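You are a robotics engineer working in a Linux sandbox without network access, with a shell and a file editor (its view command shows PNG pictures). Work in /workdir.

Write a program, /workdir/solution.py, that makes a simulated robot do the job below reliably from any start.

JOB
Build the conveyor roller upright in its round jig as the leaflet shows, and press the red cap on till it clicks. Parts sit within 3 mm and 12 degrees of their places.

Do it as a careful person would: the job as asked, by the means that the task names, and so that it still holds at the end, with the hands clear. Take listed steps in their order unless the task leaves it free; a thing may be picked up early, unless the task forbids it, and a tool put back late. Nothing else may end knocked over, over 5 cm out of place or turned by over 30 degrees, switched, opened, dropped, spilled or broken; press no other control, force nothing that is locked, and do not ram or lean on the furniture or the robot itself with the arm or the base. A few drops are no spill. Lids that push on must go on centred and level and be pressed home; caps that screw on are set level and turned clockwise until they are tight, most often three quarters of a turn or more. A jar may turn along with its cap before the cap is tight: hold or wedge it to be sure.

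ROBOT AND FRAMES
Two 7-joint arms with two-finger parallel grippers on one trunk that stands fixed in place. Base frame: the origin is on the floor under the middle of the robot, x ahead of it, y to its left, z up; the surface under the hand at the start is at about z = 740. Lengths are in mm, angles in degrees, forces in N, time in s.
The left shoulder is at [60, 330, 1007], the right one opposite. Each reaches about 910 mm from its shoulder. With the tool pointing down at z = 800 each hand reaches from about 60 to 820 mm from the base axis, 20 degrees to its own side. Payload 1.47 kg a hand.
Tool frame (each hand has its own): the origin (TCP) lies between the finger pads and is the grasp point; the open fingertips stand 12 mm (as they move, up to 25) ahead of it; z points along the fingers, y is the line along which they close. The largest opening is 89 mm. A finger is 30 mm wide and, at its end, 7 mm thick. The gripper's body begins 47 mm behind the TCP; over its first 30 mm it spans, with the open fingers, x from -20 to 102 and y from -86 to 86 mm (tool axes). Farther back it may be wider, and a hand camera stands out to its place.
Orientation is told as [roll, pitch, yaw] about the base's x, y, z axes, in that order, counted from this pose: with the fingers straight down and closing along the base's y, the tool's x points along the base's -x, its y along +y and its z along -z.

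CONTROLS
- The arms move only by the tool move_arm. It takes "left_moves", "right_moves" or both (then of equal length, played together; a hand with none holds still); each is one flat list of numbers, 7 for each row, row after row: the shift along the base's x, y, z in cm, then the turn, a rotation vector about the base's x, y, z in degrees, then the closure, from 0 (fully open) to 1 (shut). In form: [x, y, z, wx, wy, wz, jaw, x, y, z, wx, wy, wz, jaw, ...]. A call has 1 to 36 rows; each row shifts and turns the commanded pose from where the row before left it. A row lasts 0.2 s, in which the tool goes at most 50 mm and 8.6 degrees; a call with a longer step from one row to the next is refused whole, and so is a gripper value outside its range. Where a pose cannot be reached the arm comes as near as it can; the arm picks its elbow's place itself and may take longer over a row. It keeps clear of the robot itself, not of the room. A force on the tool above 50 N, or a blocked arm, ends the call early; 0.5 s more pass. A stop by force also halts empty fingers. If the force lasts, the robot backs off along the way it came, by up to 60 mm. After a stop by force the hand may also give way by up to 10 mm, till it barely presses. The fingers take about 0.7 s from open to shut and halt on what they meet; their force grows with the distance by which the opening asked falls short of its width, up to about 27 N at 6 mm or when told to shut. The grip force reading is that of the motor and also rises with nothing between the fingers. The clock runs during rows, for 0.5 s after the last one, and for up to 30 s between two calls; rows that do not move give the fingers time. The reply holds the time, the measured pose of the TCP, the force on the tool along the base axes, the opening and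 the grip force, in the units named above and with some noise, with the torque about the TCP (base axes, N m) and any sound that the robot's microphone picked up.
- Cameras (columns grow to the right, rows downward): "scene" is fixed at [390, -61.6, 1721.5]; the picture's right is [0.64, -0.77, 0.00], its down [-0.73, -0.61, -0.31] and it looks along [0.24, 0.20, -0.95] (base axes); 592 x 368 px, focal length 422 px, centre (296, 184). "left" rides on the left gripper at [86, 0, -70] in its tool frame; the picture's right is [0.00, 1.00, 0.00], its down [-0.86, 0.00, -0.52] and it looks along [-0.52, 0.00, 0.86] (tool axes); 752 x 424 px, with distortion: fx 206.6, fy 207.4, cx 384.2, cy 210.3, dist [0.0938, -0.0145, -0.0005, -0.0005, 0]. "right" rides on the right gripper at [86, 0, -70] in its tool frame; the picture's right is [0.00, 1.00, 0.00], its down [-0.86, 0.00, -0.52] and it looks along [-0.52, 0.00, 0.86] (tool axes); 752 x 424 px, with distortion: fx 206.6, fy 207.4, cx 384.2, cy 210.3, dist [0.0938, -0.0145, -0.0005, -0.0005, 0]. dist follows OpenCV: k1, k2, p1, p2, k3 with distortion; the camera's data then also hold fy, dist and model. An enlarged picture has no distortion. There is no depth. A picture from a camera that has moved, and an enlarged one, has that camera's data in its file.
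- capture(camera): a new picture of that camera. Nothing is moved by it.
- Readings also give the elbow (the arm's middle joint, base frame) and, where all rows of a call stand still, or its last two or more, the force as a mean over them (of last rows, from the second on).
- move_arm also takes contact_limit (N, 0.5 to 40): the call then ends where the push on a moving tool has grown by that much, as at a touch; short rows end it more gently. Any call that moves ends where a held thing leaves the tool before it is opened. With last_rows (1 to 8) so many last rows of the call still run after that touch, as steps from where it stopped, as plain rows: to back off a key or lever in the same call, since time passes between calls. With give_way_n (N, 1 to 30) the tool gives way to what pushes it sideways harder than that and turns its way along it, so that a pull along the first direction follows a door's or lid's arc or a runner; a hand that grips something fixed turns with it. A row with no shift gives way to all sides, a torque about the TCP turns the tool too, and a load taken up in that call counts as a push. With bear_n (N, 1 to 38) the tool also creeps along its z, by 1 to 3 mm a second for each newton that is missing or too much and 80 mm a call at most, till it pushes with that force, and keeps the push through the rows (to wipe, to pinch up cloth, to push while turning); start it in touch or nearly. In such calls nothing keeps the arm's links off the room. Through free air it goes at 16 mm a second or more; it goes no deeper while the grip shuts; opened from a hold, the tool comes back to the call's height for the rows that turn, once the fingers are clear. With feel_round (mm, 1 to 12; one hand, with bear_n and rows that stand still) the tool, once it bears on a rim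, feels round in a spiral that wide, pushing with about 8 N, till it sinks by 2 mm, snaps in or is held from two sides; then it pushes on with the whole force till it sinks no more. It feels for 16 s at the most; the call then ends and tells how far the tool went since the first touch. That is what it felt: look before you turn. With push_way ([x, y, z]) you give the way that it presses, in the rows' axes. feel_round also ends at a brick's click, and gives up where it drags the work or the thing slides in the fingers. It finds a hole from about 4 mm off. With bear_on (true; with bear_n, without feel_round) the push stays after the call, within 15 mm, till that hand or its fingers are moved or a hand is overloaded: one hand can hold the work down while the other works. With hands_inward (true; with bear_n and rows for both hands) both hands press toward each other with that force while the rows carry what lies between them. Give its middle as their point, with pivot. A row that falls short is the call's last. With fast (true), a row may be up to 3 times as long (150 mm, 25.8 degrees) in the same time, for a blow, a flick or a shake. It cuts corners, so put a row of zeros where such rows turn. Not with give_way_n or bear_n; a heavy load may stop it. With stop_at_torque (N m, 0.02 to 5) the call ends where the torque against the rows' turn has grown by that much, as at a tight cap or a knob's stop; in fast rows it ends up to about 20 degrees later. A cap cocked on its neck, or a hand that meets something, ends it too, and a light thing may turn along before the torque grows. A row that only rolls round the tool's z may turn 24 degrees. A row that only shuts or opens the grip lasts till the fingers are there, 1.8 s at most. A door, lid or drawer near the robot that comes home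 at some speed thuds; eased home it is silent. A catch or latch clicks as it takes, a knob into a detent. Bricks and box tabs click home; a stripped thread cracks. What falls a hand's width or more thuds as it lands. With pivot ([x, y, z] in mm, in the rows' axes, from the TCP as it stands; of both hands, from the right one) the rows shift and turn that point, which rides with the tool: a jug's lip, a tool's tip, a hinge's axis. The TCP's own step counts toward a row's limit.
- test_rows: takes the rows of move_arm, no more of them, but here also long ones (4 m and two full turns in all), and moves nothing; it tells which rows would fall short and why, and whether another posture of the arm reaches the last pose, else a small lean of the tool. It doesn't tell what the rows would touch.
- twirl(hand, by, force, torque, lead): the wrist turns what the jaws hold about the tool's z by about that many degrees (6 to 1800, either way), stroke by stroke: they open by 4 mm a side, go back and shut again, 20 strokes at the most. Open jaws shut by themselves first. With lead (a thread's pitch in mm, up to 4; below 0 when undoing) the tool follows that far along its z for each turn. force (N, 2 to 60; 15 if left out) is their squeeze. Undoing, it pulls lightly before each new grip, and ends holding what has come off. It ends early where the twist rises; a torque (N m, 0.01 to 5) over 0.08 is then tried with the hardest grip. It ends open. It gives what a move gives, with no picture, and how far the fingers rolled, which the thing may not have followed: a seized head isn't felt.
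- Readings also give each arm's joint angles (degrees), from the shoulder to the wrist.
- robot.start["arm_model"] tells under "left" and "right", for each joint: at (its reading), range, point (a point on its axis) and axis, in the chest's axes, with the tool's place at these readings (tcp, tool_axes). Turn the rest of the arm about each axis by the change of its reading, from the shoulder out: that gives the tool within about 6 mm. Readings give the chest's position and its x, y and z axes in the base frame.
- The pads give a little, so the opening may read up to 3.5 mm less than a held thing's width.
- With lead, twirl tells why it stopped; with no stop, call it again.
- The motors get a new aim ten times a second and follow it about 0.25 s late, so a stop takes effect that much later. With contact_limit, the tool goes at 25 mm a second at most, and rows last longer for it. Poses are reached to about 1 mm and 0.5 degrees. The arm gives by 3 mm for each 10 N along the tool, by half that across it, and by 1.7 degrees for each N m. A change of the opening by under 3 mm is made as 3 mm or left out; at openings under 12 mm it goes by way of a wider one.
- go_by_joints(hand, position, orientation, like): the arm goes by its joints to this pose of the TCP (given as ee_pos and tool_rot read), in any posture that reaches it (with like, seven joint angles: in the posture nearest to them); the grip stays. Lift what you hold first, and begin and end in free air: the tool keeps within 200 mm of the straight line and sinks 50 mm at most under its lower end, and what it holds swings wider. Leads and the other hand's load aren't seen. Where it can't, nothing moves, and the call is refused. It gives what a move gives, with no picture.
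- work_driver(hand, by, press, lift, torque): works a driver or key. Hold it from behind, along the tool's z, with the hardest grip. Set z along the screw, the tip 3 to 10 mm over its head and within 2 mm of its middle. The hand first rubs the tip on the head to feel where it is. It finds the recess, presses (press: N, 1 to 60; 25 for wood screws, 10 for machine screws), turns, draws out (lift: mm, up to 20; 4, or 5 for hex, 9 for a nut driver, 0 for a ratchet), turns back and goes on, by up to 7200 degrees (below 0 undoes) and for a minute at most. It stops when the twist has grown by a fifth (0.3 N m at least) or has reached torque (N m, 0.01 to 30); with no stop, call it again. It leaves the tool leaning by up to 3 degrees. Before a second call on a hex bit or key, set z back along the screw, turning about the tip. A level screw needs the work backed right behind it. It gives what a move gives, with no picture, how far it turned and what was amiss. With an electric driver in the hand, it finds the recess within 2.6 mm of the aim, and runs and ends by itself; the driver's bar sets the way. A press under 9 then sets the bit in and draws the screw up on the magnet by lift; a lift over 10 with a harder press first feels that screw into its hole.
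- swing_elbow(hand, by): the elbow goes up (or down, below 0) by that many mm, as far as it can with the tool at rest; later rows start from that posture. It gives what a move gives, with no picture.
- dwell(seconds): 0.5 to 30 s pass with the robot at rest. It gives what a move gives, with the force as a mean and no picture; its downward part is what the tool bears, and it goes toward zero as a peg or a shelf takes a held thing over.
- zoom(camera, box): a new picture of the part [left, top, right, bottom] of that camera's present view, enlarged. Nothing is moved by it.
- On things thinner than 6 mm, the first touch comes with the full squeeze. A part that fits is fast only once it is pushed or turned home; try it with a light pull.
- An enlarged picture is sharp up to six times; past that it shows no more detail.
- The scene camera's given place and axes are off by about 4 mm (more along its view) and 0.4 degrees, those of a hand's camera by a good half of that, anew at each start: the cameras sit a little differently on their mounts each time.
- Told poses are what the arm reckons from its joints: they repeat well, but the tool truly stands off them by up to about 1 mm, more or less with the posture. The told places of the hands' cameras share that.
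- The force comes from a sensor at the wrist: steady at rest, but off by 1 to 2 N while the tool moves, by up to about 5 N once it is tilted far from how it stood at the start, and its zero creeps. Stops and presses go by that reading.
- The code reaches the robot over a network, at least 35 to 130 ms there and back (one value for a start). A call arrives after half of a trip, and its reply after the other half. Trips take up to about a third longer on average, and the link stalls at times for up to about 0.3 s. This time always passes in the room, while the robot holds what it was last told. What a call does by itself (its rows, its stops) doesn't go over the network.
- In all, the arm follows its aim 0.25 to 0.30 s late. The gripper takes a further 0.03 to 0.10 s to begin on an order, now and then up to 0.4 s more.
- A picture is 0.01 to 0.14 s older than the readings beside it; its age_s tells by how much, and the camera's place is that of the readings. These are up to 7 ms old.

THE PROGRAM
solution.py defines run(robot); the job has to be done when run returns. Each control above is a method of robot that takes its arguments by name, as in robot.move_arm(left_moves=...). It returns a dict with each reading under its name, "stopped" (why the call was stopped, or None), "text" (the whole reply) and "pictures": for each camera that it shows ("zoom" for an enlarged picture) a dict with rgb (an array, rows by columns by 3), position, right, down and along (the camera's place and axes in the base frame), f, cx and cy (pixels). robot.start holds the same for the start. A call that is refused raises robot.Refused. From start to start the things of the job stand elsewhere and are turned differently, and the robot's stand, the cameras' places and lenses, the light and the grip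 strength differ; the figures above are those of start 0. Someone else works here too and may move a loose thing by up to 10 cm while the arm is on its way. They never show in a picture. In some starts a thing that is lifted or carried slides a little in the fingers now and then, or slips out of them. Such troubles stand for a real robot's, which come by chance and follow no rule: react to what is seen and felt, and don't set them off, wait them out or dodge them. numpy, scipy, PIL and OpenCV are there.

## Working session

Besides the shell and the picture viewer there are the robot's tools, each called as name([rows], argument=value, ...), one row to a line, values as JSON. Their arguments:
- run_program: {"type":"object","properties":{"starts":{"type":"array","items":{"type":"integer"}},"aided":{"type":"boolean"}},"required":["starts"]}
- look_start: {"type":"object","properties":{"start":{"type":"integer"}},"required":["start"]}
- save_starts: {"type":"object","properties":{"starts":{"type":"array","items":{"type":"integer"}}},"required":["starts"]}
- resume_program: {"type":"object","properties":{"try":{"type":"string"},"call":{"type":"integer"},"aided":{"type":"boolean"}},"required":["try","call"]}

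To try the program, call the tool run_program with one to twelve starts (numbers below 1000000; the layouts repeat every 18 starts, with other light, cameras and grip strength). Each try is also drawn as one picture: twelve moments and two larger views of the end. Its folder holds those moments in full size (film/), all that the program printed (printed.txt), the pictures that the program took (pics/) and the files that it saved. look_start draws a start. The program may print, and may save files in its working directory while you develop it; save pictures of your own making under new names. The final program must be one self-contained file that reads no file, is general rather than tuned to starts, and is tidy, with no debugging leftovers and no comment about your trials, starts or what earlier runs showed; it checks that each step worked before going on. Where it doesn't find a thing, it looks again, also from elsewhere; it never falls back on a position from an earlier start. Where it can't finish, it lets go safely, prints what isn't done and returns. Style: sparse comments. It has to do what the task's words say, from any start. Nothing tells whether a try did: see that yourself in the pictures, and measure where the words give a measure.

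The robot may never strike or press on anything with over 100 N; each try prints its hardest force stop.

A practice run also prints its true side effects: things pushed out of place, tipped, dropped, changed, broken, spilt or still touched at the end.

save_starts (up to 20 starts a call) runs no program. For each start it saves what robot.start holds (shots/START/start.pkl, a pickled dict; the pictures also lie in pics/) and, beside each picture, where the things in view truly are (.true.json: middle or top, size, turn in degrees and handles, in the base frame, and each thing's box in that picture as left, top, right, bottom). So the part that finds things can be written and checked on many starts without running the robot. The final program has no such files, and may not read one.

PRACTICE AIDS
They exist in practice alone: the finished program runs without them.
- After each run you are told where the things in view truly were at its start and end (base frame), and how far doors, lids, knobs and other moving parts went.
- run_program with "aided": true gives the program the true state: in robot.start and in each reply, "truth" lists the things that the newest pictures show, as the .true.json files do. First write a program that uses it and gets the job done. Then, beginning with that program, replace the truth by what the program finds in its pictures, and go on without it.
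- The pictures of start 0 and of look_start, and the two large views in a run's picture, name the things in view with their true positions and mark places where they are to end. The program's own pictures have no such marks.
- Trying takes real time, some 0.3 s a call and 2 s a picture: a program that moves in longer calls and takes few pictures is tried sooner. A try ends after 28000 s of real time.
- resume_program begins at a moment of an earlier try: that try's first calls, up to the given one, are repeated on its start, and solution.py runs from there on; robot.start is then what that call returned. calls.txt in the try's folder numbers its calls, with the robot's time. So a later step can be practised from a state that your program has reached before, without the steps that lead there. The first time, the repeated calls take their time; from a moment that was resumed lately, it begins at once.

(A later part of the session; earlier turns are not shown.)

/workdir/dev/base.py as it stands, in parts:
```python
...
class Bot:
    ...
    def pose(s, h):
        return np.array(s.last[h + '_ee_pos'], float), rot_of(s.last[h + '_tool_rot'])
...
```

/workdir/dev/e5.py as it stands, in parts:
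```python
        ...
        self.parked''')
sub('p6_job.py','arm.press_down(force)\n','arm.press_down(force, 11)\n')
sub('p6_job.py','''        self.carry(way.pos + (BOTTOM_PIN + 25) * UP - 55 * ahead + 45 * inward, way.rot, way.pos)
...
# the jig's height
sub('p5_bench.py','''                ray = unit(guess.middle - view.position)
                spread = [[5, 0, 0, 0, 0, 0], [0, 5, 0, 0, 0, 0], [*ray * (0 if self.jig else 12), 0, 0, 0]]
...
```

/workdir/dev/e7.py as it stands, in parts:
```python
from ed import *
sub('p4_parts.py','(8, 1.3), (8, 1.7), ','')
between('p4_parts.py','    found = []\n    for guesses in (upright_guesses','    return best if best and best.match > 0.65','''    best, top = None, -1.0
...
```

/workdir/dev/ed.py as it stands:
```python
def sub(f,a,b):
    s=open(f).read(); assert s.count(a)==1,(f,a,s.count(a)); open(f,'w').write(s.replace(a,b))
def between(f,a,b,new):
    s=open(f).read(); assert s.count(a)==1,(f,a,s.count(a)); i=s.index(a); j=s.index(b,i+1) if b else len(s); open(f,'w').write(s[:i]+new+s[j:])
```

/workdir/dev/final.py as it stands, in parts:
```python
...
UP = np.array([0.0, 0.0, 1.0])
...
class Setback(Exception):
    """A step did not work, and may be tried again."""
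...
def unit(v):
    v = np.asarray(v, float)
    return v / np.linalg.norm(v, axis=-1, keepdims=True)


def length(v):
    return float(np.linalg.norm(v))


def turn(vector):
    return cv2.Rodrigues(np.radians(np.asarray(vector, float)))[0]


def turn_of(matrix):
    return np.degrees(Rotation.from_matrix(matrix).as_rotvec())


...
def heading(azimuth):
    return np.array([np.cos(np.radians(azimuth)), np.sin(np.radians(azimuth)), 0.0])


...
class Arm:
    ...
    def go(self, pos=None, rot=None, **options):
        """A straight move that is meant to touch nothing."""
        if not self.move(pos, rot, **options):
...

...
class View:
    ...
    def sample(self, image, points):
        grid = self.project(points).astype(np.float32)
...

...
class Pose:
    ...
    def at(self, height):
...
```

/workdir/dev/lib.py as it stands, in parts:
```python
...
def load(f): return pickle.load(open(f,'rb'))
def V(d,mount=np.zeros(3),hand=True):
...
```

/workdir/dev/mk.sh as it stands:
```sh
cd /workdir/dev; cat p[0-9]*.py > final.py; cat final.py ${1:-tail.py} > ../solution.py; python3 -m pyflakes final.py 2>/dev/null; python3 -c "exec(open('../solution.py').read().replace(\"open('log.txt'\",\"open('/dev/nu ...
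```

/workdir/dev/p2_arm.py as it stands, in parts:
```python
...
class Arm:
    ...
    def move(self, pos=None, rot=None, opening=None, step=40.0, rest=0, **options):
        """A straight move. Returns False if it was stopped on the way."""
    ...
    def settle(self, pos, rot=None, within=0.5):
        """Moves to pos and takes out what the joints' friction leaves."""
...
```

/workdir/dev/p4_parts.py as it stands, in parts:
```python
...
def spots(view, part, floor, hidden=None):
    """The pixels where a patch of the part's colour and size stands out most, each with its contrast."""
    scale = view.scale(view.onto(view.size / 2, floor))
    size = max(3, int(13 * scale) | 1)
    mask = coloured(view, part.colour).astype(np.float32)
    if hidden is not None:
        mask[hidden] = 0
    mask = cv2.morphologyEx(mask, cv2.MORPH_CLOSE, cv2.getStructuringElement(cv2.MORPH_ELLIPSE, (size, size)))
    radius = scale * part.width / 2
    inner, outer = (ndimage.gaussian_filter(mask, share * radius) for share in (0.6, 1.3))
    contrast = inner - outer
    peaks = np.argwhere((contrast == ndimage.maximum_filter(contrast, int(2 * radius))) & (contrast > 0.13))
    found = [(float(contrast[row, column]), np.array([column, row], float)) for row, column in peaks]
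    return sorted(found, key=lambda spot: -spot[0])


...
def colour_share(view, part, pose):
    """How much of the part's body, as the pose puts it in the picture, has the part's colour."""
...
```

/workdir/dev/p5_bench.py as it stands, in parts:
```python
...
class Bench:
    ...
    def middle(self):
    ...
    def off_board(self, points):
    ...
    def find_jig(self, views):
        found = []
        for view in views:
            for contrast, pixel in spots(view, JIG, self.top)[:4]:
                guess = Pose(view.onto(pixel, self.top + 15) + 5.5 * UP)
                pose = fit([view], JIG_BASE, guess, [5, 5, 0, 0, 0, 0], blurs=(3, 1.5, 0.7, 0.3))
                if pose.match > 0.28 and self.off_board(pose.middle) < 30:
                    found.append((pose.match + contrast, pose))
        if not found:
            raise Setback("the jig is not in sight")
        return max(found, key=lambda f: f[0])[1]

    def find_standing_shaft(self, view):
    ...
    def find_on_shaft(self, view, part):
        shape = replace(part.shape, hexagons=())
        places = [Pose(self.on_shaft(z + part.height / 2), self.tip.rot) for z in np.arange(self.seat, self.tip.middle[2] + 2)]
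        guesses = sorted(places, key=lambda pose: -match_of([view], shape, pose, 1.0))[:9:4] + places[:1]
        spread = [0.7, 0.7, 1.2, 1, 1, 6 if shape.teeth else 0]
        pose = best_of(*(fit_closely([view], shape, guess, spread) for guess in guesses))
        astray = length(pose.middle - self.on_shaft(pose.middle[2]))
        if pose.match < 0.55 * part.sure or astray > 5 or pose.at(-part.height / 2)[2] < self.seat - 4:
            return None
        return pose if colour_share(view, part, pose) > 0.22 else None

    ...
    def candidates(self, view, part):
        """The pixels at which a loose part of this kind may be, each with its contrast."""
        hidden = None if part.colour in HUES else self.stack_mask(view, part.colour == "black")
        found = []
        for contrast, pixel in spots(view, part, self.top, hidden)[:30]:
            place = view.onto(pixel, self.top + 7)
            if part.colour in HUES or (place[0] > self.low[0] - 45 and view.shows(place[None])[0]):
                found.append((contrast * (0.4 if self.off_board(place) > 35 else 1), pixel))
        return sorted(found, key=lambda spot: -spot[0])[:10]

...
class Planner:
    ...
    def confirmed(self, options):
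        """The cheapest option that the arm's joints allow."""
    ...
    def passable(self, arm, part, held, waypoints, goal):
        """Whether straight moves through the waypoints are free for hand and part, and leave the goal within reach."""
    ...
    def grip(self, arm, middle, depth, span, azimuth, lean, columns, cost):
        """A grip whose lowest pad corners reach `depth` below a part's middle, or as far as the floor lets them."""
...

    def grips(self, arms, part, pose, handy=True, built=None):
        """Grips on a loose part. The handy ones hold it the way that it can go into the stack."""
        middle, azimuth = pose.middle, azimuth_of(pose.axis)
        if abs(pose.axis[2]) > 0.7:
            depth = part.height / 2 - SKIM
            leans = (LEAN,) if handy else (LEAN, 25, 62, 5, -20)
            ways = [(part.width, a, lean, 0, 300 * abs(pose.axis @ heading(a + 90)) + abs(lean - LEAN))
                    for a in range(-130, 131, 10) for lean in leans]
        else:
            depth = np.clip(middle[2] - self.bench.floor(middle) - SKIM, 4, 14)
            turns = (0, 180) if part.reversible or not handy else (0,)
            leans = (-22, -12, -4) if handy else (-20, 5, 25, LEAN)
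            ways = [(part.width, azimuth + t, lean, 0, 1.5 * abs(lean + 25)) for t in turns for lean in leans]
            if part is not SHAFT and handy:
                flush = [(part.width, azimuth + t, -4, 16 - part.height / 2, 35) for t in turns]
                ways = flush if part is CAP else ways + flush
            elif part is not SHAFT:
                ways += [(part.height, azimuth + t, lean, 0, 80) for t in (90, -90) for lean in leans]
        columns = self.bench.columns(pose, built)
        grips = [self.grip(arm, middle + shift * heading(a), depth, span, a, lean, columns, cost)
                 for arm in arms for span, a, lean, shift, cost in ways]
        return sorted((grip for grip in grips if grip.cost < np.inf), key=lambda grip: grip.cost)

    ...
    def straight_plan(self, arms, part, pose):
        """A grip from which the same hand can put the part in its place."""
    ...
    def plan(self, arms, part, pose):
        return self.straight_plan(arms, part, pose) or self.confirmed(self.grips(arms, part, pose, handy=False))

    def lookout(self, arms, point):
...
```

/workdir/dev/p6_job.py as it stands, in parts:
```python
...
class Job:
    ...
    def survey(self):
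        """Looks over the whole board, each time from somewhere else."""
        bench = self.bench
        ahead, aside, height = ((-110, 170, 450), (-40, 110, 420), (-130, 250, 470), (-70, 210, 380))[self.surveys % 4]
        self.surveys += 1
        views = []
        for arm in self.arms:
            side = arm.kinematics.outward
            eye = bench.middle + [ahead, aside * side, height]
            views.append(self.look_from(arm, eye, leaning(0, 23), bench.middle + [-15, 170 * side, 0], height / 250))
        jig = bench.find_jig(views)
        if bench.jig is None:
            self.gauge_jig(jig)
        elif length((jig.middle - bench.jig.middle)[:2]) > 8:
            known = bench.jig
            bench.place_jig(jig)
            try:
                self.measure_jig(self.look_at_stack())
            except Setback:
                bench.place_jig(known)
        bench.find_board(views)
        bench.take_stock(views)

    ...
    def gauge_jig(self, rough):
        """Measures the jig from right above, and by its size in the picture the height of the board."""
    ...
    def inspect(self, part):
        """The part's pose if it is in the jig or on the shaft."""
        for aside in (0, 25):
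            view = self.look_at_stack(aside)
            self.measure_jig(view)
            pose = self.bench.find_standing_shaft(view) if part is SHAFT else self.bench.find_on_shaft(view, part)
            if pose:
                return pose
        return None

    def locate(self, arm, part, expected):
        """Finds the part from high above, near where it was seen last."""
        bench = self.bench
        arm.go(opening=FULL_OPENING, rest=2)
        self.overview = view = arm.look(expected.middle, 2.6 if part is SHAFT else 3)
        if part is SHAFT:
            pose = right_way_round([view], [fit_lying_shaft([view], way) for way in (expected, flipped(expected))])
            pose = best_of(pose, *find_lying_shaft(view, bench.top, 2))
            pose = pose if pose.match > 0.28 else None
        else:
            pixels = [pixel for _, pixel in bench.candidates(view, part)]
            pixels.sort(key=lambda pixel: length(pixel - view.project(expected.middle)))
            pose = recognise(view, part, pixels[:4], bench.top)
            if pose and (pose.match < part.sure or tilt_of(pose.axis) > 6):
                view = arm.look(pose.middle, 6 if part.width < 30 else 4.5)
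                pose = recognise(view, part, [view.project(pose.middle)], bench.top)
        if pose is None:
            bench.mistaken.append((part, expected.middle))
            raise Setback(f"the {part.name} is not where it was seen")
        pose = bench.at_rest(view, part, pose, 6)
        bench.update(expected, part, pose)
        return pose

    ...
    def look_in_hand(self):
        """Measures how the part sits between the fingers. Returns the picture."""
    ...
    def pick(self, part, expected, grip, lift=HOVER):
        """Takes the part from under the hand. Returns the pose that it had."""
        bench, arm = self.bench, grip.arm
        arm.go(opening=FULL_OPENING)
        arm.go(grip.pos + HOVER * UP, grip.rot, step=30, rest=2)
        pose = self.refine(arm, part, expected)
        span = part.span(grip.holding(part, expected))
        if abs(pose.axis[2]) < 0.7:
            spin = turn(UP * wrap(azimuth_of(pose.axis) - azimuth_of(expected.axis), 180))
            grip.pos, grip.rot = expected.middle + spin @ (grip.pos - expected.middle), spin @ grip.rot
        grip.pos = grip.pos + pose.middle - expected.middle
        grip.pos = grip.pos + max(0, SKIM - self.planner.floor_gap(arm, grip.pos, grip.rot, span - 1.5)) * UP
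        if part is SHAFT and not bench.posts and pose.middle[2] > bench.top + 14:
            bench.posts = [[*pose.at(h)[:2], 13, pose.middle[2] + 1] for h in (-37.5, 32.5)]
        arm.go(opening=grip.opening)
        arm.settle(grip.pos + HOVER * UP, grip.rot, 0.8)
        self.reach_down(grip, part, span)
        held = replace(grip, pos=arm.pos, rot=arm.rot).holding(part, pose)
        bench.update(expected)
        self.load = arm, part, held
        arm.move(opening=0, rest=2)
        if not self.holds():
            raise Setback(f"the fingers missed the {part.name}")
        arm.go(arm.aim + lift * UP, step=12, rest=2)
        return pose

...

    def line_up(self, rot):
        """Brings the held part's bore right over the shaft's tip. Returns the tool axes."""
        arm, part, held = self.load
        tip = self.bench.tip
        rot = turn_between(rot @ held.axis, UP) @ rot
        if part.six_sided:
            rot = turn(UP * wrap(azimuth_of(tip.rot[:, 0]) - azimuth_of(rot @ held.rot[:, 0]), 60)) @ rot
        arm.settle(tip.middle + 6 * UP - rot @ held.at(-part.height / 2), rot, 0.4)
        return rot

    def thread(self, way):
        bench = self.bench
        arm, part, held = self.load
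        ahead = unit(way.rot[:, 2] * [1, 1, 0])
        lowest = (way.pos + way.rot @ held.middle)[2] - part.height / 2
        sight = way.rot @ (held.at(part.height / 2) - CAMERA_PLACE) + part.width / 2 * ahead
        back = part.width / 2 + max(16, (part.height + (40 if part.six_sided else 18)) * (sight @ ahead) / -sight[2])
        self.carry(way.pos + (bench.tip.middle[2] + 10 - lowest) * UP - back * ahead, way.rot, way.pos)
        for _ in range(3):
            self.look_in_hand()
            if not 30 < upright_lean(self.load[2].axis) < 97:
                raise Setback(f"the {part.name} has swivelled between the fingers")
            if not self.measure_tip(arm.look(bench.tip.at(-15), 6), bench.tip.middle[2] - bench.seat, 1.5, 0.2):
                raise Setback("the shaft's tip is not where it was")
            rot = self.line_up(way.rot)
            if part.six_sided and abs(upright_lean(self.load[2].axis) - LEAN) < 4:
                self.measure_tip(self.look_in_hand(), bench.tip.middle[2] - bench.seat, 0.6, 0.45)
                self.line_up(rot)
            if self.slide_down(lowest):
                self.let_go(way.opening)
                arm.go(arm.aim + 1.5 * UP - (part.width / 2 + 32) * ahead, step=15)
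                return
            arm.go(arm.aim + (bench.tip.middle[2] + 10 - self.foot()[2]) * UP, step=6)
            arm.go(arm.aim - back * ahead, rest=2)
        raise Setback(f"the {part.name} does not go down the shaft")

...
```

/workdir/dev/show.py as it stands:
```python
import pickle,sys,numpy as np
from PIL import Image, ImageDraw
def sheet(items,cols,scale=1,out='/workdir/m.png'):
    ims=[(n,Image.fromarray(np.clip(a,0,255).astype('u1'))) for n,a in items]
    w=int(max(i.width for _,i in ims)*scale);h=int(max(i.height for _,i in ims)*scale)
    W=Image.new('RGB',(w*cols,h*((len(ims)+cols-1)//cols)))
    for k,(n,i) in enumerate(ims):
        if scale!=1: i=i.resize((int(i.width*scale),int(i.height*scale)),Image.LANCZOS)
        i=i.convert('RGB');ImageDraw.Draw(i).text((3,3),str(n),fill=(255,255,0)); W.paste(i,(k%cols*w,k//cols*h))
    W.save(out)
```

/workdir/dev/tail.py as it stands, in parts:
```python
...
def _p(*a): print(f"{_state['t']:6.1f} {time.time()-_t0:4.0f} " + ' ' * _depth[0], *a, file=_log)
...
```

View /workdir/m.png

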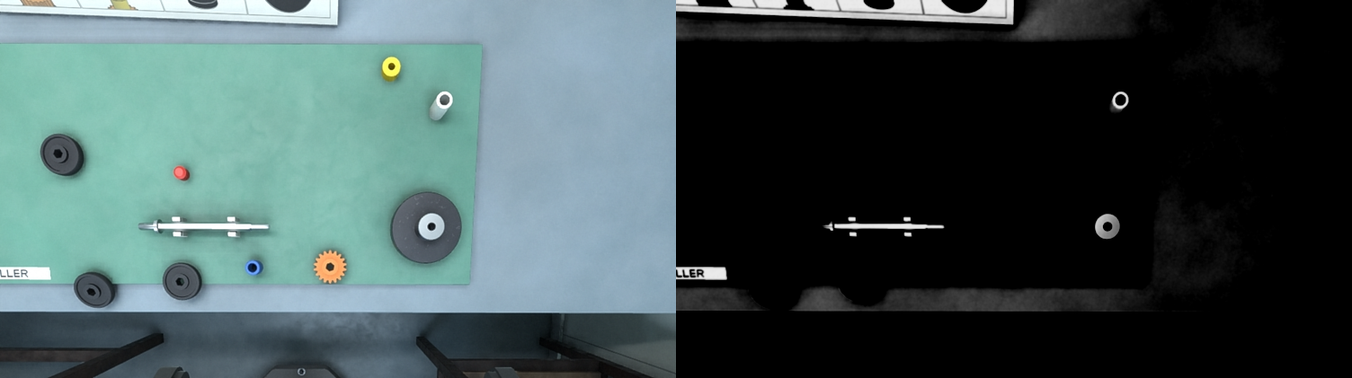

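```bash
cd /workdir/dev; cat > t28.py <<'E'
from lib import *
a=load('../runs/027_start21/views.pkl'); d=a[9]; v=V(d)
# rectified top view of the cradle at post-top height
xs=np.arange(-30,30,0.125); ys=np.arange(-60,60,0.125)
pts=np.stack([*np.meshgrid(600.3-xs,-10.4-ys,indexing='ij'),np.full((len(xs),len(ys)),768.)],-1)
im=v.sample(v.rgb,pts).astype('u1').copy()
for k in range(0,im.shape[1],80): im[:,k]=255,0,255
for k in range(0,im.shape[0],80): im[k]=255,0,255
sheet([('10 mm grid',im)],1,1.0)
E
python3 t28.py && echo ok
```

```text
ok
```

View /workdir/m.png

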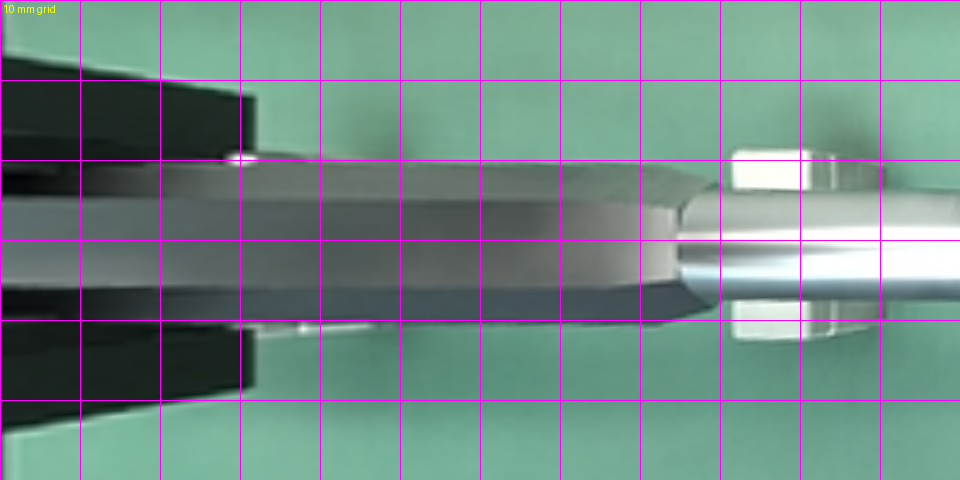

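```bash
cd /workdir/dev; cat > e8.py <<'E'
from ed import *
sub('p6_job.py', '''            bench.posts = [[*pose.at(h)[:2], 13, pose.middle[2] + 1] for h in (-37.5, 32.5)]''',
'''            bench.posts = [[*(pose.at(h) + aside * np.cross(UP, pose.axis))[:2], 6, pose.middle[2] + 1]
                           for h in (-37.5, 32.5) for aside in (-7, 0, 7)]''')
sub('p6_job.py', 'pose if pose.match > 0.28 else None', 'pose if pose.match > 0.2 else None')
sub('p6_job.py', '''        jig = bench.find_jig(views)
        if bench.jig is None:
            self.gauge_jig(jig)
        elif length(''', '''        jig = bench.find_jig(views) or bench.jig
        if jig is None:
            raise Setback("the jig is not in sight")
        if bench.jig is None:
            self.gauge_jig(jig)
        elif length(''')
sub('p5_bench.py', '''        if not found:
            raise Setback("the jig is not in sight")
        return max(found, key=lambda f: f[0])[1]
''', '''        return max(found, key=lambda f: f[0], default=(0, None))[1]
''')
sub('p5_bench.py', 'return pose if colour_share(view, part, pose) > 0.22 else None', 'return pose if pose.match / part.sure + 2 * colour_share(view, part, pose) > 1.05 else None')
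sub('p6_job.py', 'for aside in (0, 25):', 'for aside in (0, 25 if self.surveys % 2 else -25):')
sub('p4_parts.py', 'size = max(3, int(13 * scale) | 1)', 'size = max(3, int(15 * scale) | 1)')
sub('p5_bench.py', '''found.append((contrast * (0.4 if self.off_board(place) > 35 else 1), pixel))
        return sorted(found, key=lambda spot: -spot[0])[:10]''', '''found.append((contrast * np.interp(self.off_board(place), [10, 35], [1, 0.4]), pixel))
        return sorted(found, key=lambda spot: -spot[0])[:12]''')
# level holds
sub('p6_job.py', '''        back = part.width / 2 + max(16, (part.height + (40 if part.six_sided else 18)) * (sight @ ahead) / -sight[2])
''', '''        slant = max(sight @ ahead / -sight[2], 0)
        back = part.width / 2 + max(16, (part.height + 40) * slant)
''')
sub('p6_job.py', '''        for _ in range(3):
            self.look_in_hand()
            if not 30''', '''        for nudge in (0, -1.5, 1.5):
            self.look_in_hand()
            if not 30''')
sub('p6_job.py', '''            rot = self.line_up(way.rot)
''', '''            rot = self.line_up(way.rot, nudge * slant * ahead)
''')
sub('p6_job.py', 'def line_up(self, rot):', 'def line_up(self, rot, nudge=0.0):')
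sub('p6_job.py', 'arm.settle(tip.middle + 6 * UP - rot', 'arm.settle(tip.middle + nudge + 6 * UP - rot')
# off-centre grips
sub('p5_bench.py', 'def grips(self, arms, part, pose, handy=True, built=None):', 'def grips(self, arms, part, pose, handy=True, built=None, offsets=(0,)):')
sub('p5_bench.py', '''        grips = [self.grip(arm, middle + shift * heading(a), depth, span, a, lean, columns, cost)
                 for arm in arms for span, a, lean, shift, cost in ways]''', '''        grips = [self.grip(arm, middle + (shift + offset) * heading(a), depth, span, a, lean, columns, cost)
                 for arm in arms for span, a, lean, shift, cost in ways for offset in offsets
                 if not offset or abs(lean) < 30]''')
sub('p5_bench.py', '''        return self.straight_plan(arms, part, pose) or self.confirmed(self.grips(arms, part, pose, handy=False))
''', '''        return (self.straight_plan(arms, part, pose) or self.confirmed(self.grips(arms, part, pose, handy=False))
                or self.confirmed(self.grips(arms, part, pose, handy=False, offsets=(-9, 9))))
''')
E
python3 e8.py
cat tail.py > taildrop.py; cat >> taildrop.py <<'E'

# ================= development only: let go of parts on the way, to exercise the recovery
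_carry = Job.carry
_rng = None
def _carry2(self, pos, rot, goal):
    global _rng
    arm, part, held = self.load
    if _rng is None: _rng = np.random.default_rng(int(abs(self.bench.jig.middle[:2]).sum() * 1000) + DROP_SEED)
    done = _state.setdefault('drops', {})
    if _rng.random() < DROP_P.get(part.colour, 0) and done.get(part.name, 0) < 1 and sum(done.values()) < 4:
        done[part.name] = done.get(part.name, 0) + 1
        share = _rng.uniform(0.15, 1.0)
        goal_pos = arm.aim + share * (pos - arm.aim)
        goal_rot = turn(share * turn_of(rot @ arm.aim_rot.T)) @ arm.aim_rot
        goal_pos[2] = max(goal_pos[2], min(pos[2], arm.aim[2]))
        if self.planner.passable(arm, part, held, [(goal_pos, goal_rot)], goal_pos):
            arm.go(goal_pos, goal_rot)
            arm.move(arm.aim + 30 * unit((arm.kinematics.shoulder - arm.aim) * [1, 1, 0] + _rng.normal(size=3) * [300, 300, 0]), opening=part.span(held) + 8, step=8, rest=3)
            _p('DROPPED', part.name, np.round(arm.pos))
            raise Setback('dropped on purpose')
    return _carry(self, pos, rot, goal)
Job.carry = _carry2
DROP_SEED = 0
DROP_P = {'grey': 0.1, 'black': 0.15, 'white': 0.6, 'blue': 0.5, 'orange': 0.3, 'yellow': 0.7, 'red': 0.9}
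E
sh mk.sh taildrop.py
```

```text
(no output)
```

run_program(starts=[18,22,24,25,36,37,38,39,41,43], aided=true)

```text
start 18: the program ran to its end; ended at 869 s after 531 calls; force stops 0; side effects: none; picture: runs/030_start18/film.png
truly, at the start (base frame, mm): round roller jig middle [709.0, 32.0, 766.0], turned -38.0 degrees; six-sided roller shaft middle [600.0, -11.0, 767.0], turned -100.0 degrees; black conveyor wheel middle [588.0, 185.0, 753.0], turned 178.0 degrees; long white spacer middle [561.0, 131.0, 764.0], turned -30.0 degrees; black conveyor wheel middle [668.0, 326.0, 753.0], turned -9.0 degrees; short blue spacer middle [560.0, -2.0, 757.0], turned -66.0 degrees; black conveyor wheel middle [724.0, 240.0, 753.0], turned -76.0 degrees; orange drive gear middle [698.0, -197.0, 754.0], turned -39.0 degrees; yellow bearing bush middle [643.0, -101.0, 753.0], turned 134.0 degrees; red retaining cap middle [541.0, -271.0, 753.0], turned -119.0 degrees; blue resist-coated plate middle [222.0, 610.0, 1052.0], turned -90.0 degrees; plate cassette middle [140.0, 610.0, 979.0], turned -90.0 degrees
truly, at the end (base frame, mm): round roller jig middle [709.0, 32.0, 766.0], turned -38.0 degrees; six-sided roller shaft middle [709.0, 32.0, 847.0], turned -19.0 degrees; black conveyor wheel middle [709.0, 32.0, 798.0], turned 158.0 degrees; long white spacer middle [709.0, 32.0, 823.0], turned -43.0 degrees; black conveyor wheel middle [710.0, 31.0, 884.0], turned -19.0 degrees; short blue spacer middle [710.0, 32.0, 866.0], turned -42.0 degrees; black conveyor wheel middle [709.0, 32.0, 848.0], turned -79.0 degrees; orange drive gear middle [710.0, 31.0, 899.0], turned -20.0 degrees; yellow bearing bush middle [709.0,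 32.0, 914.0], turned 144.0 degrees; red retaining cap middle [709.0, 32.0, 929.0], turned -116.0 degrees; blue resist-coated plate middle [209.0, 610.0, 1053.0], turned -90.0 degrees; plate cassette middle [140.0, 610.0, 979.0], turned -90.0 degrees
Setback: dropped on purpose.
Setback: dropped on purpose.
Setback: the left arm was stopped: stopped (left hand): the arm was blocked; the commanded pose is now the measured one.
Setback: dropped on purpose.

start 22: the program ran to its end; ended at 996 s after 556 calls; force stops 0; side effects: roller short on the floor; picture: runs/030_start22/film.png
truly, at the start (base frame, mm): round roller jig middle [649.0, -244.0, 766.0], turned -118.0 degrees; six-sided roller shaft middle [650.0, 39.0, 767.0], turned -35.0 degrees; black conveyor wheel middle [579.0, 78.0, 753.0], turned -10.0 degrees; long white spacer middle [795.0, -255.0, 764.0], turned 76.0 degrees; black conveyor wheel middle [740.0, 222.0, 753.0], turned -56.0 degrees; short blue spacer middle [598.0, -20.0, 757.0], turned -30.0 degrees; black conveyor wheel middle [567.0, 198.0, 751.0], turned 160.0 degrees; orange drive gear middle [599.0, -120.0, 754.0], turned 80.0 degrees; yellow bearing bush middle [842.0, -195.0, 753.0], turned -17.0 degrees; red retaining cap middle [718.0, 71.0, 753.0], turned 30.0 degrees
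truly, at the end (base frame, mm): round roller jig middle [649.0, -244.0, 766.0], turned -118.0 degrees; six-sided roller shaft middle [649.0, -244.0, 847.0], turned -29.0 degrees; black conveyor wheel middle [649.0, -244.0, 798.0], turned -27.0 degrees; long white spacer middle [650.0, -244.0, 823.0], turned 55.0 degrees; black conveyor wheel middle [740.0, 222.0, 753.0], turned -56.0 degrees; short blue spacer middle [746.0, -202.0, 11.0], turned -43.0 degrees; black conveyor wheel middle [650.0, -244.0, 848.0], turned 150.0 degrees; orange drive gear middle [599.0, -120.0, 754.0], turned 80.0 degrees; yellow bearing bush middle [842.0, -195.0, 753.0], turned -17.0 degrees; red retaining cap middle [718.0, 71.0, 753.0], turned 30.0 degrees; plate cassette middle [190.0, 660.0, 979.0], turned -90.0 degrees
Setback: the shaft does not go into the jig.
Setback: dropped on purpose.
Setback: the left arm was stopped: stopped (left hand): the arm was blocked (forearm on something outside); the commanded pose is now the measured one.
Setback: the left arm was stopped: stopped (left hand): the arm was blocked (forearm on something outside); the commanded pose is now the measured one.
Setback: the left arm was stopped: stopped (left hand): the arm was blocked (forearm on something outside); the commanded pose is now the measured one.
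Setback: the left arm was stopped: stopped (left hand): the arm was blocked (forearm on something outside); the commanded pose is now the measured one.
Setback: dropped on purpose.
Setback: the blue spacer is not in sight.
Setback: the blue spacer is not in sight.
Setback: the blue spacer is not in sight.
Setback: the blue spacer is not in sight.
Setback: the blue spacer is not in sight.
Setback: the blue spacer is not in sight.
Setback: the blue spacer is not in sight.
Setback: the blue spacer is not in sight.
Setback: the blue spacer is not in sight.
Not done: blue spacer, black wheel, orange gear, yellow bush, red cap.

start 24: the program ran to its end; ended at 857 s after 530 calls; force stops 0; side effects: none; picture: runs/030_start24/film.png
truly, at the start (base frame, mm): round roller jig middle [664.0, 53.0, 766.0], turned -66.0 degrees; six-sided roller shaft middle [550.0, -11.0, 767.0], turned -100.0 degrees; black conveyor wheel middle [673.0, 177.0, 753.0], turned -7.0 degrees; long white spacer middle [718.0, -93.0, 764.0], turned 88.0 degrees; black conveyor wheel middle [550.0, 259.0, 753.0], turned 7.0 degrees; short blue spacer middle [639.0, -179.0, 757.0], turned 113.0 degrees; black conveyor wheel middle [493.0, -44.0, 753.0], turned -140.0 degrees; orange drive gear middle [478.0, -228.0, 754.0], turned 116.0 degrees; yellow bearing bush middle [495.0, -168.0, 753.0], turned 83.0 degrees; red retaining cap middle [577.0, -223.0, 753.0], turned 162.0 degrees; roller kit board middle [625.0, -10.0, 754.0], turned -90.0 degrees
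truly, at the end (base frame, mm): round roller jig middle [664.0, 53.0, 766.0], turned -66.0 degrees; six-sided roller shaft middle [664.0, 53.0, 847.0], turned -18.0 degrees; black conveyor wheel middle [664.0, 53.0, 798.0], turned 42.0 degrees; long white spacer middle [664.0, 53.0, 823.0], turned 111.0 degrees; black conveyor wheel middle [664.0, 53.0, 884.0], turned -16.0 degrees; short blue spacer middle [664.0, 53.0, 866.0], turned -164.0 degrees; black conveyor wheel middle [665.0, 53.0, 848.0], turned -137.0 degrees; orange drive gear middle [664.0, 53.0, 899.0], turned 165.0 degrees; yellow bearing bush middle [664.0, 53.0, 914.0], turned 122.0 degrees; red retaining cap middle [664.0, 53.0, 929.0], turned -178.0 degrees
Setback: dropped on purpose.
Setback: dropped on purpose.
Setback: dropped on purpose.
Setback: dropped on purpose.

start 25: the program ran to its end; ended at 742 s after 446 calls; force stops 0; side effects: none; picture: runs/030_start25/film.png
truly, at the start (base frame, mm): round roller jig middle [678.0, -71.0, 766.0], turned 178.0 degrees; six-sided roller shaft middle [600.0, -11.0, 767.0], turned -87.0 degrees; black conveyor wheel middle [626.0, 310.0, 753.0], turned -121.0 degrees; long white spacer middle [794.0, -201.0, 764.0], turned -176.0 degrees; black conveyor wheel middle [732.0, 109.0, 753.0], turned -54.0 degrees; short blue spacer middle [790.0, -79.0, 757.0], turned 140.0 degrees; black conveyor wheel middle [559.0, 229.0, 753.0], turned 25.0 degrees; orange drive gear middle [778.0, -260.0, 754.0], turned 156.0 degrees; yellow bearing bush middle [559.0, -76.0, 753.0], turned -57.0 degrees; red retaining cap middle [754.0, -94.0, 753.0], turned 179.0 degrees; roller kit board middle [675.0, -10.0, 754.0],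 turned -90.0 degrees; blue resist-coated plate middle [222.0, 610.0, 1052.0], turned -90.0 degrees
truly, at the end (base frame, mm): round roller jig middle [678.0, -71.0, 766.0], turned 178.0 degrees; six-sided roller shaft middle [678.0, -71.0, 847.0], turned -31.0 degrees; black conveyor wheel middle [678.0, -71.0, 884.0], turned -152.0 degrees; long white spacer middle [678.0, -71.0, 823.0], turned -178.0 degrees; black conveyor wheel middle [678.0, -71.0, 798.0], turned -91.0 degrees; short blue spacer middle [678.0, -71.0, 866.0], turned 91.0 degrees; black conveyor wheel middle [678.0, -71.0, 848.0], turned 30.0 degrees; orange drive gear middle [678.0, -71.0, 899.0], turned 149.0 degrees; yellow bearing bush middle [679.0, -71.0, 914.0], turned -91.0 degrees; red retaining cap middle [678.0, -71.0, 929.0], turned 121.0 degrees; blue resist-coated plate middle [222.0, 610.0, 1052.0], turned -90.0 degrees; plate cassette middle [140.0, 610.0, 979.0], turned -90.0 degrees
Setback: dropped on purpose.
Setback: dropped on purpose.

start 36: the program ran to its end; ended at 649 s after 290 calls; force stops 0; side effects: none; picture: runs/030_start36/film.png
truly, at the start (base frame, mm): round roller jig middle [709.0, 32.0, 766.0], turned -38.0 degrees; six-sided roller shaft middle [600.0, -10.0, 767.0], turned -100.0 degrees; black conveyor wheel middle [588.0, 185.0, 753.0], turned 178.0 degrees; long white spacer middle [561.0, 131.0, 764.0], turned -30.0 degrees; black conveyor wheel middle [668.0, 326.0, 753.0], turned -9.0 degrees; short blue spacer middle [560.0, -2.0, 757.0], turned -66.0 degrees; black conveyor wheel middle [724.0, 240.0, 753.0], turned -76.0 degrees; orange drive gear middle [698.0, -197.0, 754.0], turned -39.0 degrees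; yellow bearing bush middle [643.0, -101.0, 753.0], turned 134.0 degrees; red retaining cap middle [541.0, -271.0, 753.0], turned -119.0 degrees; roller kit board middle [675.0, -10.0, 754.0], turned -90.0 degrees
truly, at the end (base frame, mm): round roller jig middle [709.0, 32.0, 766.0], turned -38.0 degrees; six-sided roller shaft middle [659.0, 14.0, 753.0], turned 2.0 degrees; black conveyor wheel middle [588.0, 185.0, 753.0], turned 178.0 degrees; long white spacer middle [561.0, 131.0, 764.0], turned -30.0 degrees; black conveyor wheel middle [668.0, 326.0, 753.0], turned -9.0 degrees; short blue spacer middle [743.0, -97.0, 757.0], turned -76.0 degrees; black conveyor wheel middle [724.0, 240.0, 753.0], turned -76.0 degrees; orange drive gear middle [698.0, -197.0, 754.0], turned -39.0 degrees; yellow bearing bush middle [566.0, -121.0, 753.0], turned 120.0 degrees; red retaining cap middle [541.0, -271.0, 753.0], turned -119.0 degrees
Setback: dropped on purpose.
Setback: dropped on purpose.
Setback: no hand can get at the shaft.
Setback: no hand can get at the shaft.
Setback: no hand can get at the shaft.
Setback: no hand can get at the shaft.
Setback: no hand can get at the shaft.
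Setback: no hand can get at the shaft.
Setback: no hand can get at the shaft.
Setback: no hand can get at the shaft.
Not done: shaft, black wheel, white spacer, black wheel, blue spacer, black wheel, orange gear, yellow bush, red cap.

start 37: the program ran to its end; ended at 913 s after 539 calls; force stops 0; side effects: none; picture: runs/030_start37/film.png
truly, at the start (base frame, mm): round roller jig middle [639.0, -45.0, 766.0], turned 152.0 degrees; six-sided roller shaft middle [550.0, -10.0, 767.0], turned -91.0 degrees; black conveyor wheel middle [550.0, 131.0, 753.0], turned -56.0 degrees; long white spacer middle [669.0, 67.0, 764.0], turned -69.0 degrees; black conveyor wheel middle [754.0, -117.0, 753.0], turned 164.0 degrees; short blue spacer middle [462.0, -164.0, 751.0], turned 98.0 degrees; black conveyor wheel middle [583.0, 238.0, 753.0], turned 104.0 degrees; orange drive gear middle [573.0, -178.0, 754.0], turned 97.0 degrees; yellow bearing bush middle [469.0, -238.0, 751.0], turned -107.0 degrees; red retaining cap middle [477.0, 49.0, 753.0], turned 65.0 degrees; roller kit board middle [625.0, -10.0, 754.0], turned -90.0 degrees
truly, at the end (base frame, mm): round roller jig middle [701.0, -18.0, 766.0], turned 152.0 degrees; six-sided roller shaft middle [701.0, -19.0, 847.0], turned 0.0 degrees; black conveyor wheel middle [701.0, -19.0, 848.0], turned -59.0 degrees; long white spacer middle [702.0, -19.0, 823.0], turned -43.0 degrees; black conveyor wheel middle [701.0, -18.0, 798.0], turned -179.0 degrees; short blue spacer middle [702.0, -19.0, 866.0], turned 107.0 degrees; black conveyor wheel middle [701.0, -19.0, 884.0], turned -119.0 degrees; orange drive gear middle [701.0, -19.0, 899.0], turned 112.0 degrees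; yellow bearing bush middle [701.0, -18.0, 914.0], turned -20.0 degrees; red retaining cap middle [701.0, -19.0, 929.0], turned 65.0 degrees
Setback: dropped on purpose.
Setback: dropped on purpose.
Setback: dropped on purpose.
Setback: the left hand was stopped: stopped in row 3 (left hand): the held thing left the tool; the commanded pose is now the measured one.
Setback: dropped on purpose.

start 38: the program ran to its end; ended at 891 s after 522 calls; force stops 0; side effects: none; picture: runs/030_start38/film.png
truly, at the start (base frame, mm): round roller jig middle [679.0, 67.0, 766.0], turned 150.0 degrees; six-sided roller shaft middle [550.0, -11.0, 767.0], turned -107.0 degrees; black conveyor wheel middle [634.0, 265.0, 753.0], turned 154.0 degrees; long white spacer middle [706.0, -176.0, 764.0], turned -70.0 degrees; black conveyor wheel middle [548.0, 245.0, 753.0], turned 122.0 degrees; short blue spacer middle [736.0, -221.0, 757.0], turned -56.0 degrees; black conveyor wheel middle [494.0, 65.0, 753.0], turned 15.0 degrees; orange drive gear middle [464.0, -11.0, 751.0], turned -11.0 degrees; yellow bearing bush middle [670.0, -112.0, 753.0], turned -38.0 degrees; red retaining cap middle [718.0, -128.0, 753.0], turned -153.0 degrees; roller kit board middle [625.0, -10.0, 754.0], turned -90.0 degrees; blue resist-coated plate middle [172.0, 610.0, 1052.0], turned -90.0 degrees; plate cassette middle [90.0, 610.0, 979.0], turned -90.0 degrees
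truly, at the end (base frame, mm): round roller jig middle [679.0, 67.0, 766.0], turned 150.0 degrees; six-sided roller shaft middle [679.0, 67.0, 847.0], turned -22.0 degrees; black conveyor wheel middle [680.0, 67.0, 848.0], turned 159.0 degrees; long white spacer middle [680.0, 67.0, 823.0], turned 84.0 degrees; black conveyor wheel middle [680.0, 67.0, 884.0], turned 101.0 degrees; short blue spacer middle [679.0, 67.0, 866.0], turned -79.0 degrees; black conveyor wheel middle [679.0, 67.0, 798.0], turned 41.0 degrees; orange drive gear middle [680.0, 67.0, 899.0], turned -19.0 degrees; yellow bearing bush middle [679.0, 67.0, 914.0], turned -29.0 degrees; red retaining cap middle [679.0, 67.0, 929.0], turned -144.0 degrees; blue resist-coated plate middle [172.0, 610.0, 1052.0], turned -90.0 degrees; plate cassette middle [90.0, 610.0, 979.0], turned -90.0 degrees
Setback: dropped on purpose.
Setback: dropped on purpose.
Setback: the blue spacer is no longer under the hand.
Setback: dropped on purpose.

start 39: the program ran to its end; ended at 949 s after 572 calls; force stops 0; side effects: none; picture: runs/030_start39/film.png
truly, at the start (base frame, mm): round roller jig middle [698.0, 46.0, 766.0], turned -179.0 degrees; six-sided roller shaft middle [600.0, -10.0, 767.0], turned -94.0 degrees; black conveyor wheel middle [654.0, 166.0, 753.0], turned 178.0 degrees; long white spacer middle [701.0, -33.0, 764.0], turned 54.0 degrees; black conveyor wheel middle [564.0, 247.0, 753.0], turned -144.0 degrees; short blue spacer middle [792.0, -255.0, 757.0], turned 101.0 degrees; black conveyor wheel middle [687.0, 290.0, 753.0], turned 142.0 degrees; orange drive gear middle [570.0, -207.0, 754.0], turned -12.0 degrees; yellow bearing bush middle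 [577.0, -309.0, 753.0], turned 37.0 degrees; red retaining cap middle [781.0, -130.0, 753.0], turned 57.0 degrees; roller kit board middle [675.0, -10.0, 754.0], turned -90.0 degrees; blue resist-coated plate middle [222.0, 610.0, 1052.0], turned -90.0 degrees; blue resist-coated plate middle [192.0, 610.0, 1052.0], turned -90.0 degrees
truly, at the end (base frame, mm): round roller jig middle [698.0, 46.0, 766.0], turned -179.0 degrees; six-sided roller shaft middle [698.0, 46.0, 847.0], turned -20.0 degrees; black conveyor wheel middle [699.0, 46.0, 798.0], turned 159.0 degrees; long white spacer middle [698.0, 46.0, 823.0], turned 55.0 degrees; black conveyor wheel middle [698.0, 46.0, 848.0], turned -141.0 degrees; short blue spacer middle [698.0, 46.0, 866.0], turned 18.0 degrees; black conveyor wheel middle [698.0, 46.0, 884.0], turned 102.0 degrees; orange drive gear middle [698.0, 47.0, 899.0], turned -20.0 degrees; yellow bearing bush middle [698.0, 46.0, 914.0], turned 59.0 degrees; red retaining cap middle [698.0, 46.0, 929.0], turned -104.0 degrees; plate cassette middle [140.0, 610.0, 979.0], turned -90.0 degrees
Setback: dropped on purpose.
Setback: dropped on purpose.
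Setback: dropped on purpose.
Setback: the fingers missed the red cap.

start 41: the program ran to its end; ended at 850 s after 502 calls; force stops 0; side effects: none; picture: runs/030_start41/film.png
truly, at the start (base frame, mm): round roller jig middle [650.0, 49.0, 766.0], turned 96.0 degrees; six-sided roller shaft middle [550.0, -11.0, 767.0], turned -95.0 degrees; black conveyor wheel middle [487.0, 180.0, 753.0], turned 52.0 degrees; long white spacer middle [512.0, -106.0, 764.0], turned -169.0 degrees; black conveyor wheel middle [614.0, 185.0, 753.0], turned -13.0 degrees; short blue spacer middle [714.0, -145.0, 757.0], turned 63.0 degrees; black conveyor wheel middle [621.0, 276.0, 753.0], turned 139.0 degrees; orange drive gear middle [607.0, -299.0, 754.0], turned 164.0 degrees; yellow bearing bush middle [746.0, -43.0, 753.0], turned -58.0 degrees; red retaining cap middle [549.0, -216.0, 753.0], turned 50.0 degrees; roller kit board middle [625.0, -10.0, 754.0], turned -90.0 degrees; blue resist-coated plate middle [172.0, 610.0, 1052.0], turned -90.0 degrees; blue resist-coated plate middle [142.0, 610.0, 1052.0], turned -90.0 degrees; blue resist-coated plate middle [112.0, 610.0, 1052.0], turned -90.0 degrees
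truly, at the end (base frame, mm): round roller jig middle [650.0, 49.0, 766.0], turned 96.0 degrees; six-sided roller shaft middle [650.0, 49.0, 847.0], turned -30.0 degrees; black conveyor wheel middle [651.0, 49.0, 848.0], turned 31.0 degrees; long white spacer middle [650.0, 49.0, 823.0], turned -127.0 degrees; black conveyor wheel middle [650.0, 49.0, 798.0], turned -31.0 degrees; short blue spacer middle [651.0, 49.0, 866.0], turned 73.0 degrees; black conveyor wheel middle [650.0, 49.0, 884.0], turned 90.0 degrees; orange drive gear middle [650.0, 49.0, 899.0], turned -146.0 degrees; yellow bearing bush middle [650.0, 49.0, 914.0], turned -47.0 degrees; red retaining cap middle [650.0, 49.0, 929.0], turned 82.0 degrees; blue resist-coated plate middle [172.0, 610.0, 1052.0], turned -90.0 degrees; blue resist-coated plate middle [142.0, 610.0, 1052.0], turned -90.0 degrees; plate cassette middle [90.0, 610.0, 979.0], turned -90.0 degrees
Setback: dropped on purpose.
Setback: dropped on purpose.
Setback: dropped on purpose.

start 43: the program ran to its end; ended at 895 s after 496 calls; force stops 0; side effects: none; picture: runs/030_start43/film.png
truly, at the start (base frame, mm): round roller jig middle [678.0, -71.0, 766.0], turned 178.0 degrees; six-sided roller shaft middle [600.0, -11.0, 767.0], turned -87.0 degrees; black conveyor wheel middle [626.0, 310.0, 753.0], turned -121.0 degrees; long white spacer middle [794.0, -201.0, 764.0], turned -176.0 degrees; black conveyor wheel middle [732.0, 109.0, 753.0], turned -54.0 degrees; short blue spacer middle [790.0, -79.0, 757.0], turned 140.0 degrees; black conveyor wheel middle [559.0, 229.0, 753.0], turned 25.0 degrees; orange drive gear middle [778.0, -260.0, 754.0], turned 156.0 degrees;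 yellow bearing bush middle [559.0, -76.0, 753.0], turned -57.0 degrees; red retaining cap middle [754.0, -94.0, 753.0], turned 179.0 degrees; roller kit board middle [675.0, -10.0, 754.0], turned -90.0 degrees; plate cassette middle [140.0, 610.0, 979.0], turned -90.0 degrees
truly, at the end (base frame, mm): round roller jig middle [678.0, -71.0, 766.0], turned 178.0 degrees; six-sided roller shaft middle [679.0, -71.0, 847.0], turned -32.0 degrees; black conveyor wheel middle [679.0, -71.0, 884.0], turned -157.0 degrees; long white spacer middle [679.0, -71.0, 823.0], turned -167.0 degrees; black conveyor wheel middle [678.0, -71.0, 798.0], turned -91.0 degrees; short blue spacer middle [678.0, -71.0, 866.0], turned 96.0 degrees; black conveyor wheel middle [678.0, -71.0, 848.0], turned 29.0 degrees; orange drive gear middle [679.0, -71.0, 899.0], turned 148.0 degrees; yellow bearing bush middle [678.0, -71.0, 914.0], turned -58.0 degrees; red retaining cap middle [679.0, -71.0, 929.0], turned -172.0 degrees; plate cassette middle [140.0, 610.0, 979.0], turned -90.0 degrees
Setback: dropped on purpose.
Setback: dropped on purpose.
Setback: dropped on purpose.
```

```bash
cd /workdir/dev; for s in 18 22; do grep -v $'^\t' ../runs/030_start$s/log.txt | grep -B9 -A3 -m1 'blocked' | sed 's/Pose//; s/  */ /g' | cut -c1-190; echo; done; grep -v $'^\t' ../runs/030_start22/log.txt | grep -A16 'blocked' | grep -E 'come_over|#|approach|refused' | sed 's/Pose//; s/  */ /g' | cut -c1-170 | head -30
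```

```text
 504.7 670 take_stock -> board [521.7, -358.7] [825.6, 339.5] 745.3
 504.7 670 add blue spacer True
 504.7 670 come_over right [547.1, -59.5, 1010.2] R
 509.8 674 measure_jig -> ([708.5, 32.8, 765.8] tilt 0.0@0 spin 0.0 m 0.52) v53
 509.8 676 come_over right [522.0, 19.0, 1010.2] R
 514.4 680 measure_jig -> ([708.5, 32.8, 765.8] tilt 0.0@0 spin 0.0 m 0.52) v54
 514.4 680 approach blue spacer ([619.5, 6.2, 755.8] tilt 0.5@30 spin 0.0 m 0.65)
 514.4 681 plan -> Reach(left [615.0, 12.0, 774.0] az 310 lean 47 cost 71) 
 514.4 681 come_over left [614.8, 11.8, 774.5] R
 521.0 686 #306 left [610.8, 8.6, 1011.9] F [-0.7, 0.7, 0.2] w 88.5 stopped (left hand): the arm was blocked; the commanded pose is now th the left forearm leant on something, up to 52 N
 521.0 686 come_over !! Setback('the left arm was stopped: stopped (left hand): the arm was blocked; the commanded pose is now the measured one') 
 521.0 686 free_hands
 521.0 686 survey

 562.3 821 measure_jig -> ([648.5, -244.2, 766.6] tilt 0.0@0 spin 0.0 m 0.56) v49
 562.3 822 come_over right [469.4, -190.5, 1011.0] R
 567.9 827 measure_jig -> ([648.5, -244.2, 766.6] tilt 0.0@0 spin 0.0 m 0.56) v50
 567.9 828 approach black wheel ([623.8, 122.1, 753.1] tilt 6.0@-100 spin 60.0 m 0.45)
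 567.9 828 plan -> Reach(left [618.0, 124.0, 774.0] az 340 lean 47 cost 66) 
 567.9 828 come_over left [618.0, 124.2, 774.0] R
 575.4 835 locate -> ([625.9, 124.0, 753.1] tilt 0.0@56 spin 33.7 m 0.67) 
 575.4 835 plan -> Reach(left [621.0, 128.0, 774.0] az 320 lean 47 cost 41) 
 575.4 835 come_over left [621.1, 127.9, 774.0] R
 578.9 838 #310 left [625.9, 116.3, 998.7] F [0.6, 1.6, 0.8] w 88.9 stopped (left hand): the arm was blocked (forearm on something outside the left forearm leant on something, up to 53 N
 578.9 838 come_over !! Setback('the left arm was stopped: stopped (left hand): the arm was blocked (forearm on something outside); the commanded pose is now the measured one 
 578.9 838 free_hands
 579.7 839 #311 left [625.2, 114.2, 1011.9] F [0.6, 0.8, 0.5] w 88.9 None the left forearm leant on something, up to 48 N

 578.9 838 #310 left [625.9, 116.3, 998.7] F [0.6, 1.6, 0.8] w 88.9 stopped (left hand): the arm was blocked (forearm on something outside the left forearm leant on somet
 578.9 838 come_over !! Setback('the left arm was stopped: stopped (left hand): the arm was blocked (forearm on something outside); the commanded pose is now the measured
 579.7 839 #311 left [625.2, 114.2, 1011.9] F [0.6, 0.8, 0.5] w 88.9 None the left forearm leant on something, up to 48 N
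 580.6 840 #312 left [625.3, 114.2, 1011.9] F [0.65, 0.78, 0.51] w 88.9 None the left forearm leant on something, up to 49 N
 580.6 840 come_over left [603.7, 250.1, 1027.4] R
 581.6 841 #313 left [625.0, 114.1, 1011.4] F [0.6, 0.3, 1.0] w 88.9 stopped (left hand): the arm was blocked (forearm on something outside the left forearm leant on some
 581.6 841 come_over !! Setback('the left arm was stopped: stopped (left hand): the arm was blocked (forearm on something outside); the commanded pose is now the measured
 581.6 841 come_over left [563.7, 210.1, 1097.4] R
 584.4 842 #314 left [563.8, 209.8, 1097.8] F [0.6, 0.4, 0.6] w 88.9 None the left forearm leant on something, up to 11 N
 585.7 844 come_over right [563.7, -129.9, 1097.4] R
 591.5 851 come_over right [463.5, -271.2, 1011.0] R
 597.1 857 come_over right [469.4, -190.5, 1011.0] R
 602.6 864 approach black wheel ([623.9, 121.9, 753.2] tilt 4.8@-96 spin 60.0 m 0.44)
 602.6 864 come_over left [618.1, 124.0, 774.1] R
 614.5 873 #331 left [615.7, 115.8, 1000.8] F [1.2, 0.4, 1.3] w 88.9 stopped (left hand): the arm was blocked (forearm on something outside the left forearm leant on some
 614.5 873 come_over !! Setback('the left arm was stopped: stopped (left hand): the arm was blocked (forearm on something outside); the commanded pose is now the measured
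 615.4 874 #332 left [614.6, 113.9, 1012.7] F [0.6, 0.4, 0.6] w 88.9 None the left forearm leant on something, up to 32 N
 616.2 874 #333 left [614.6, 113.9, 1012.7] F [0.61, 0.47, 0.58] w 88.9 None the left forearm leant on something, up to 21 N
 616.2 874 come_over left [633.7, 150.5, 1067.4] R
 618.9 876 #334 left [633.2, 151.3, 1067.1] F [1.0, 0.5, 0.5] w 88.9 None the left forearm leant on something, up to 23 N
 620.1 878 come_over right [633.7, -69.5, 1067.4] R
 627.3 887 come_over right [463.5, -271.2, 1011.0] R
 633.6 892 come_over left [582.4, -69.3, 1011.0] R
 640.7 899 approach black wheel ([624.6, 122.9, 753.2] tilt 5.1@-73 spin 0.1 m 0.43)
 640.7 899 come_over left [618.7, 125.0, 774.1] R
 650.1 908 #351 left [624.6, 115.9, 995.2] F [0.9, 0.2, 0.3] w 88.9 stopped (left hand): the arm was blocked (forearm on something outside the left forearm leant on somet
 650.1 908 come_over !! Setback('the left arm was stopped: stopped (left hand): the arm was blocked (forearm on something outside); the commanded pose is now the measured
 652.1 910 come_over left [543.8, 275.4, 1117.4] R
 654.7 912 #354 left [543.6, 275.4, 1117.5] F [1.0, 0.3, 0.4] w 88.9 None the left forearm leant on something, up to 28 N
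 656.0 914 come_over right [543.8, -224.6, 1117.4] R
```

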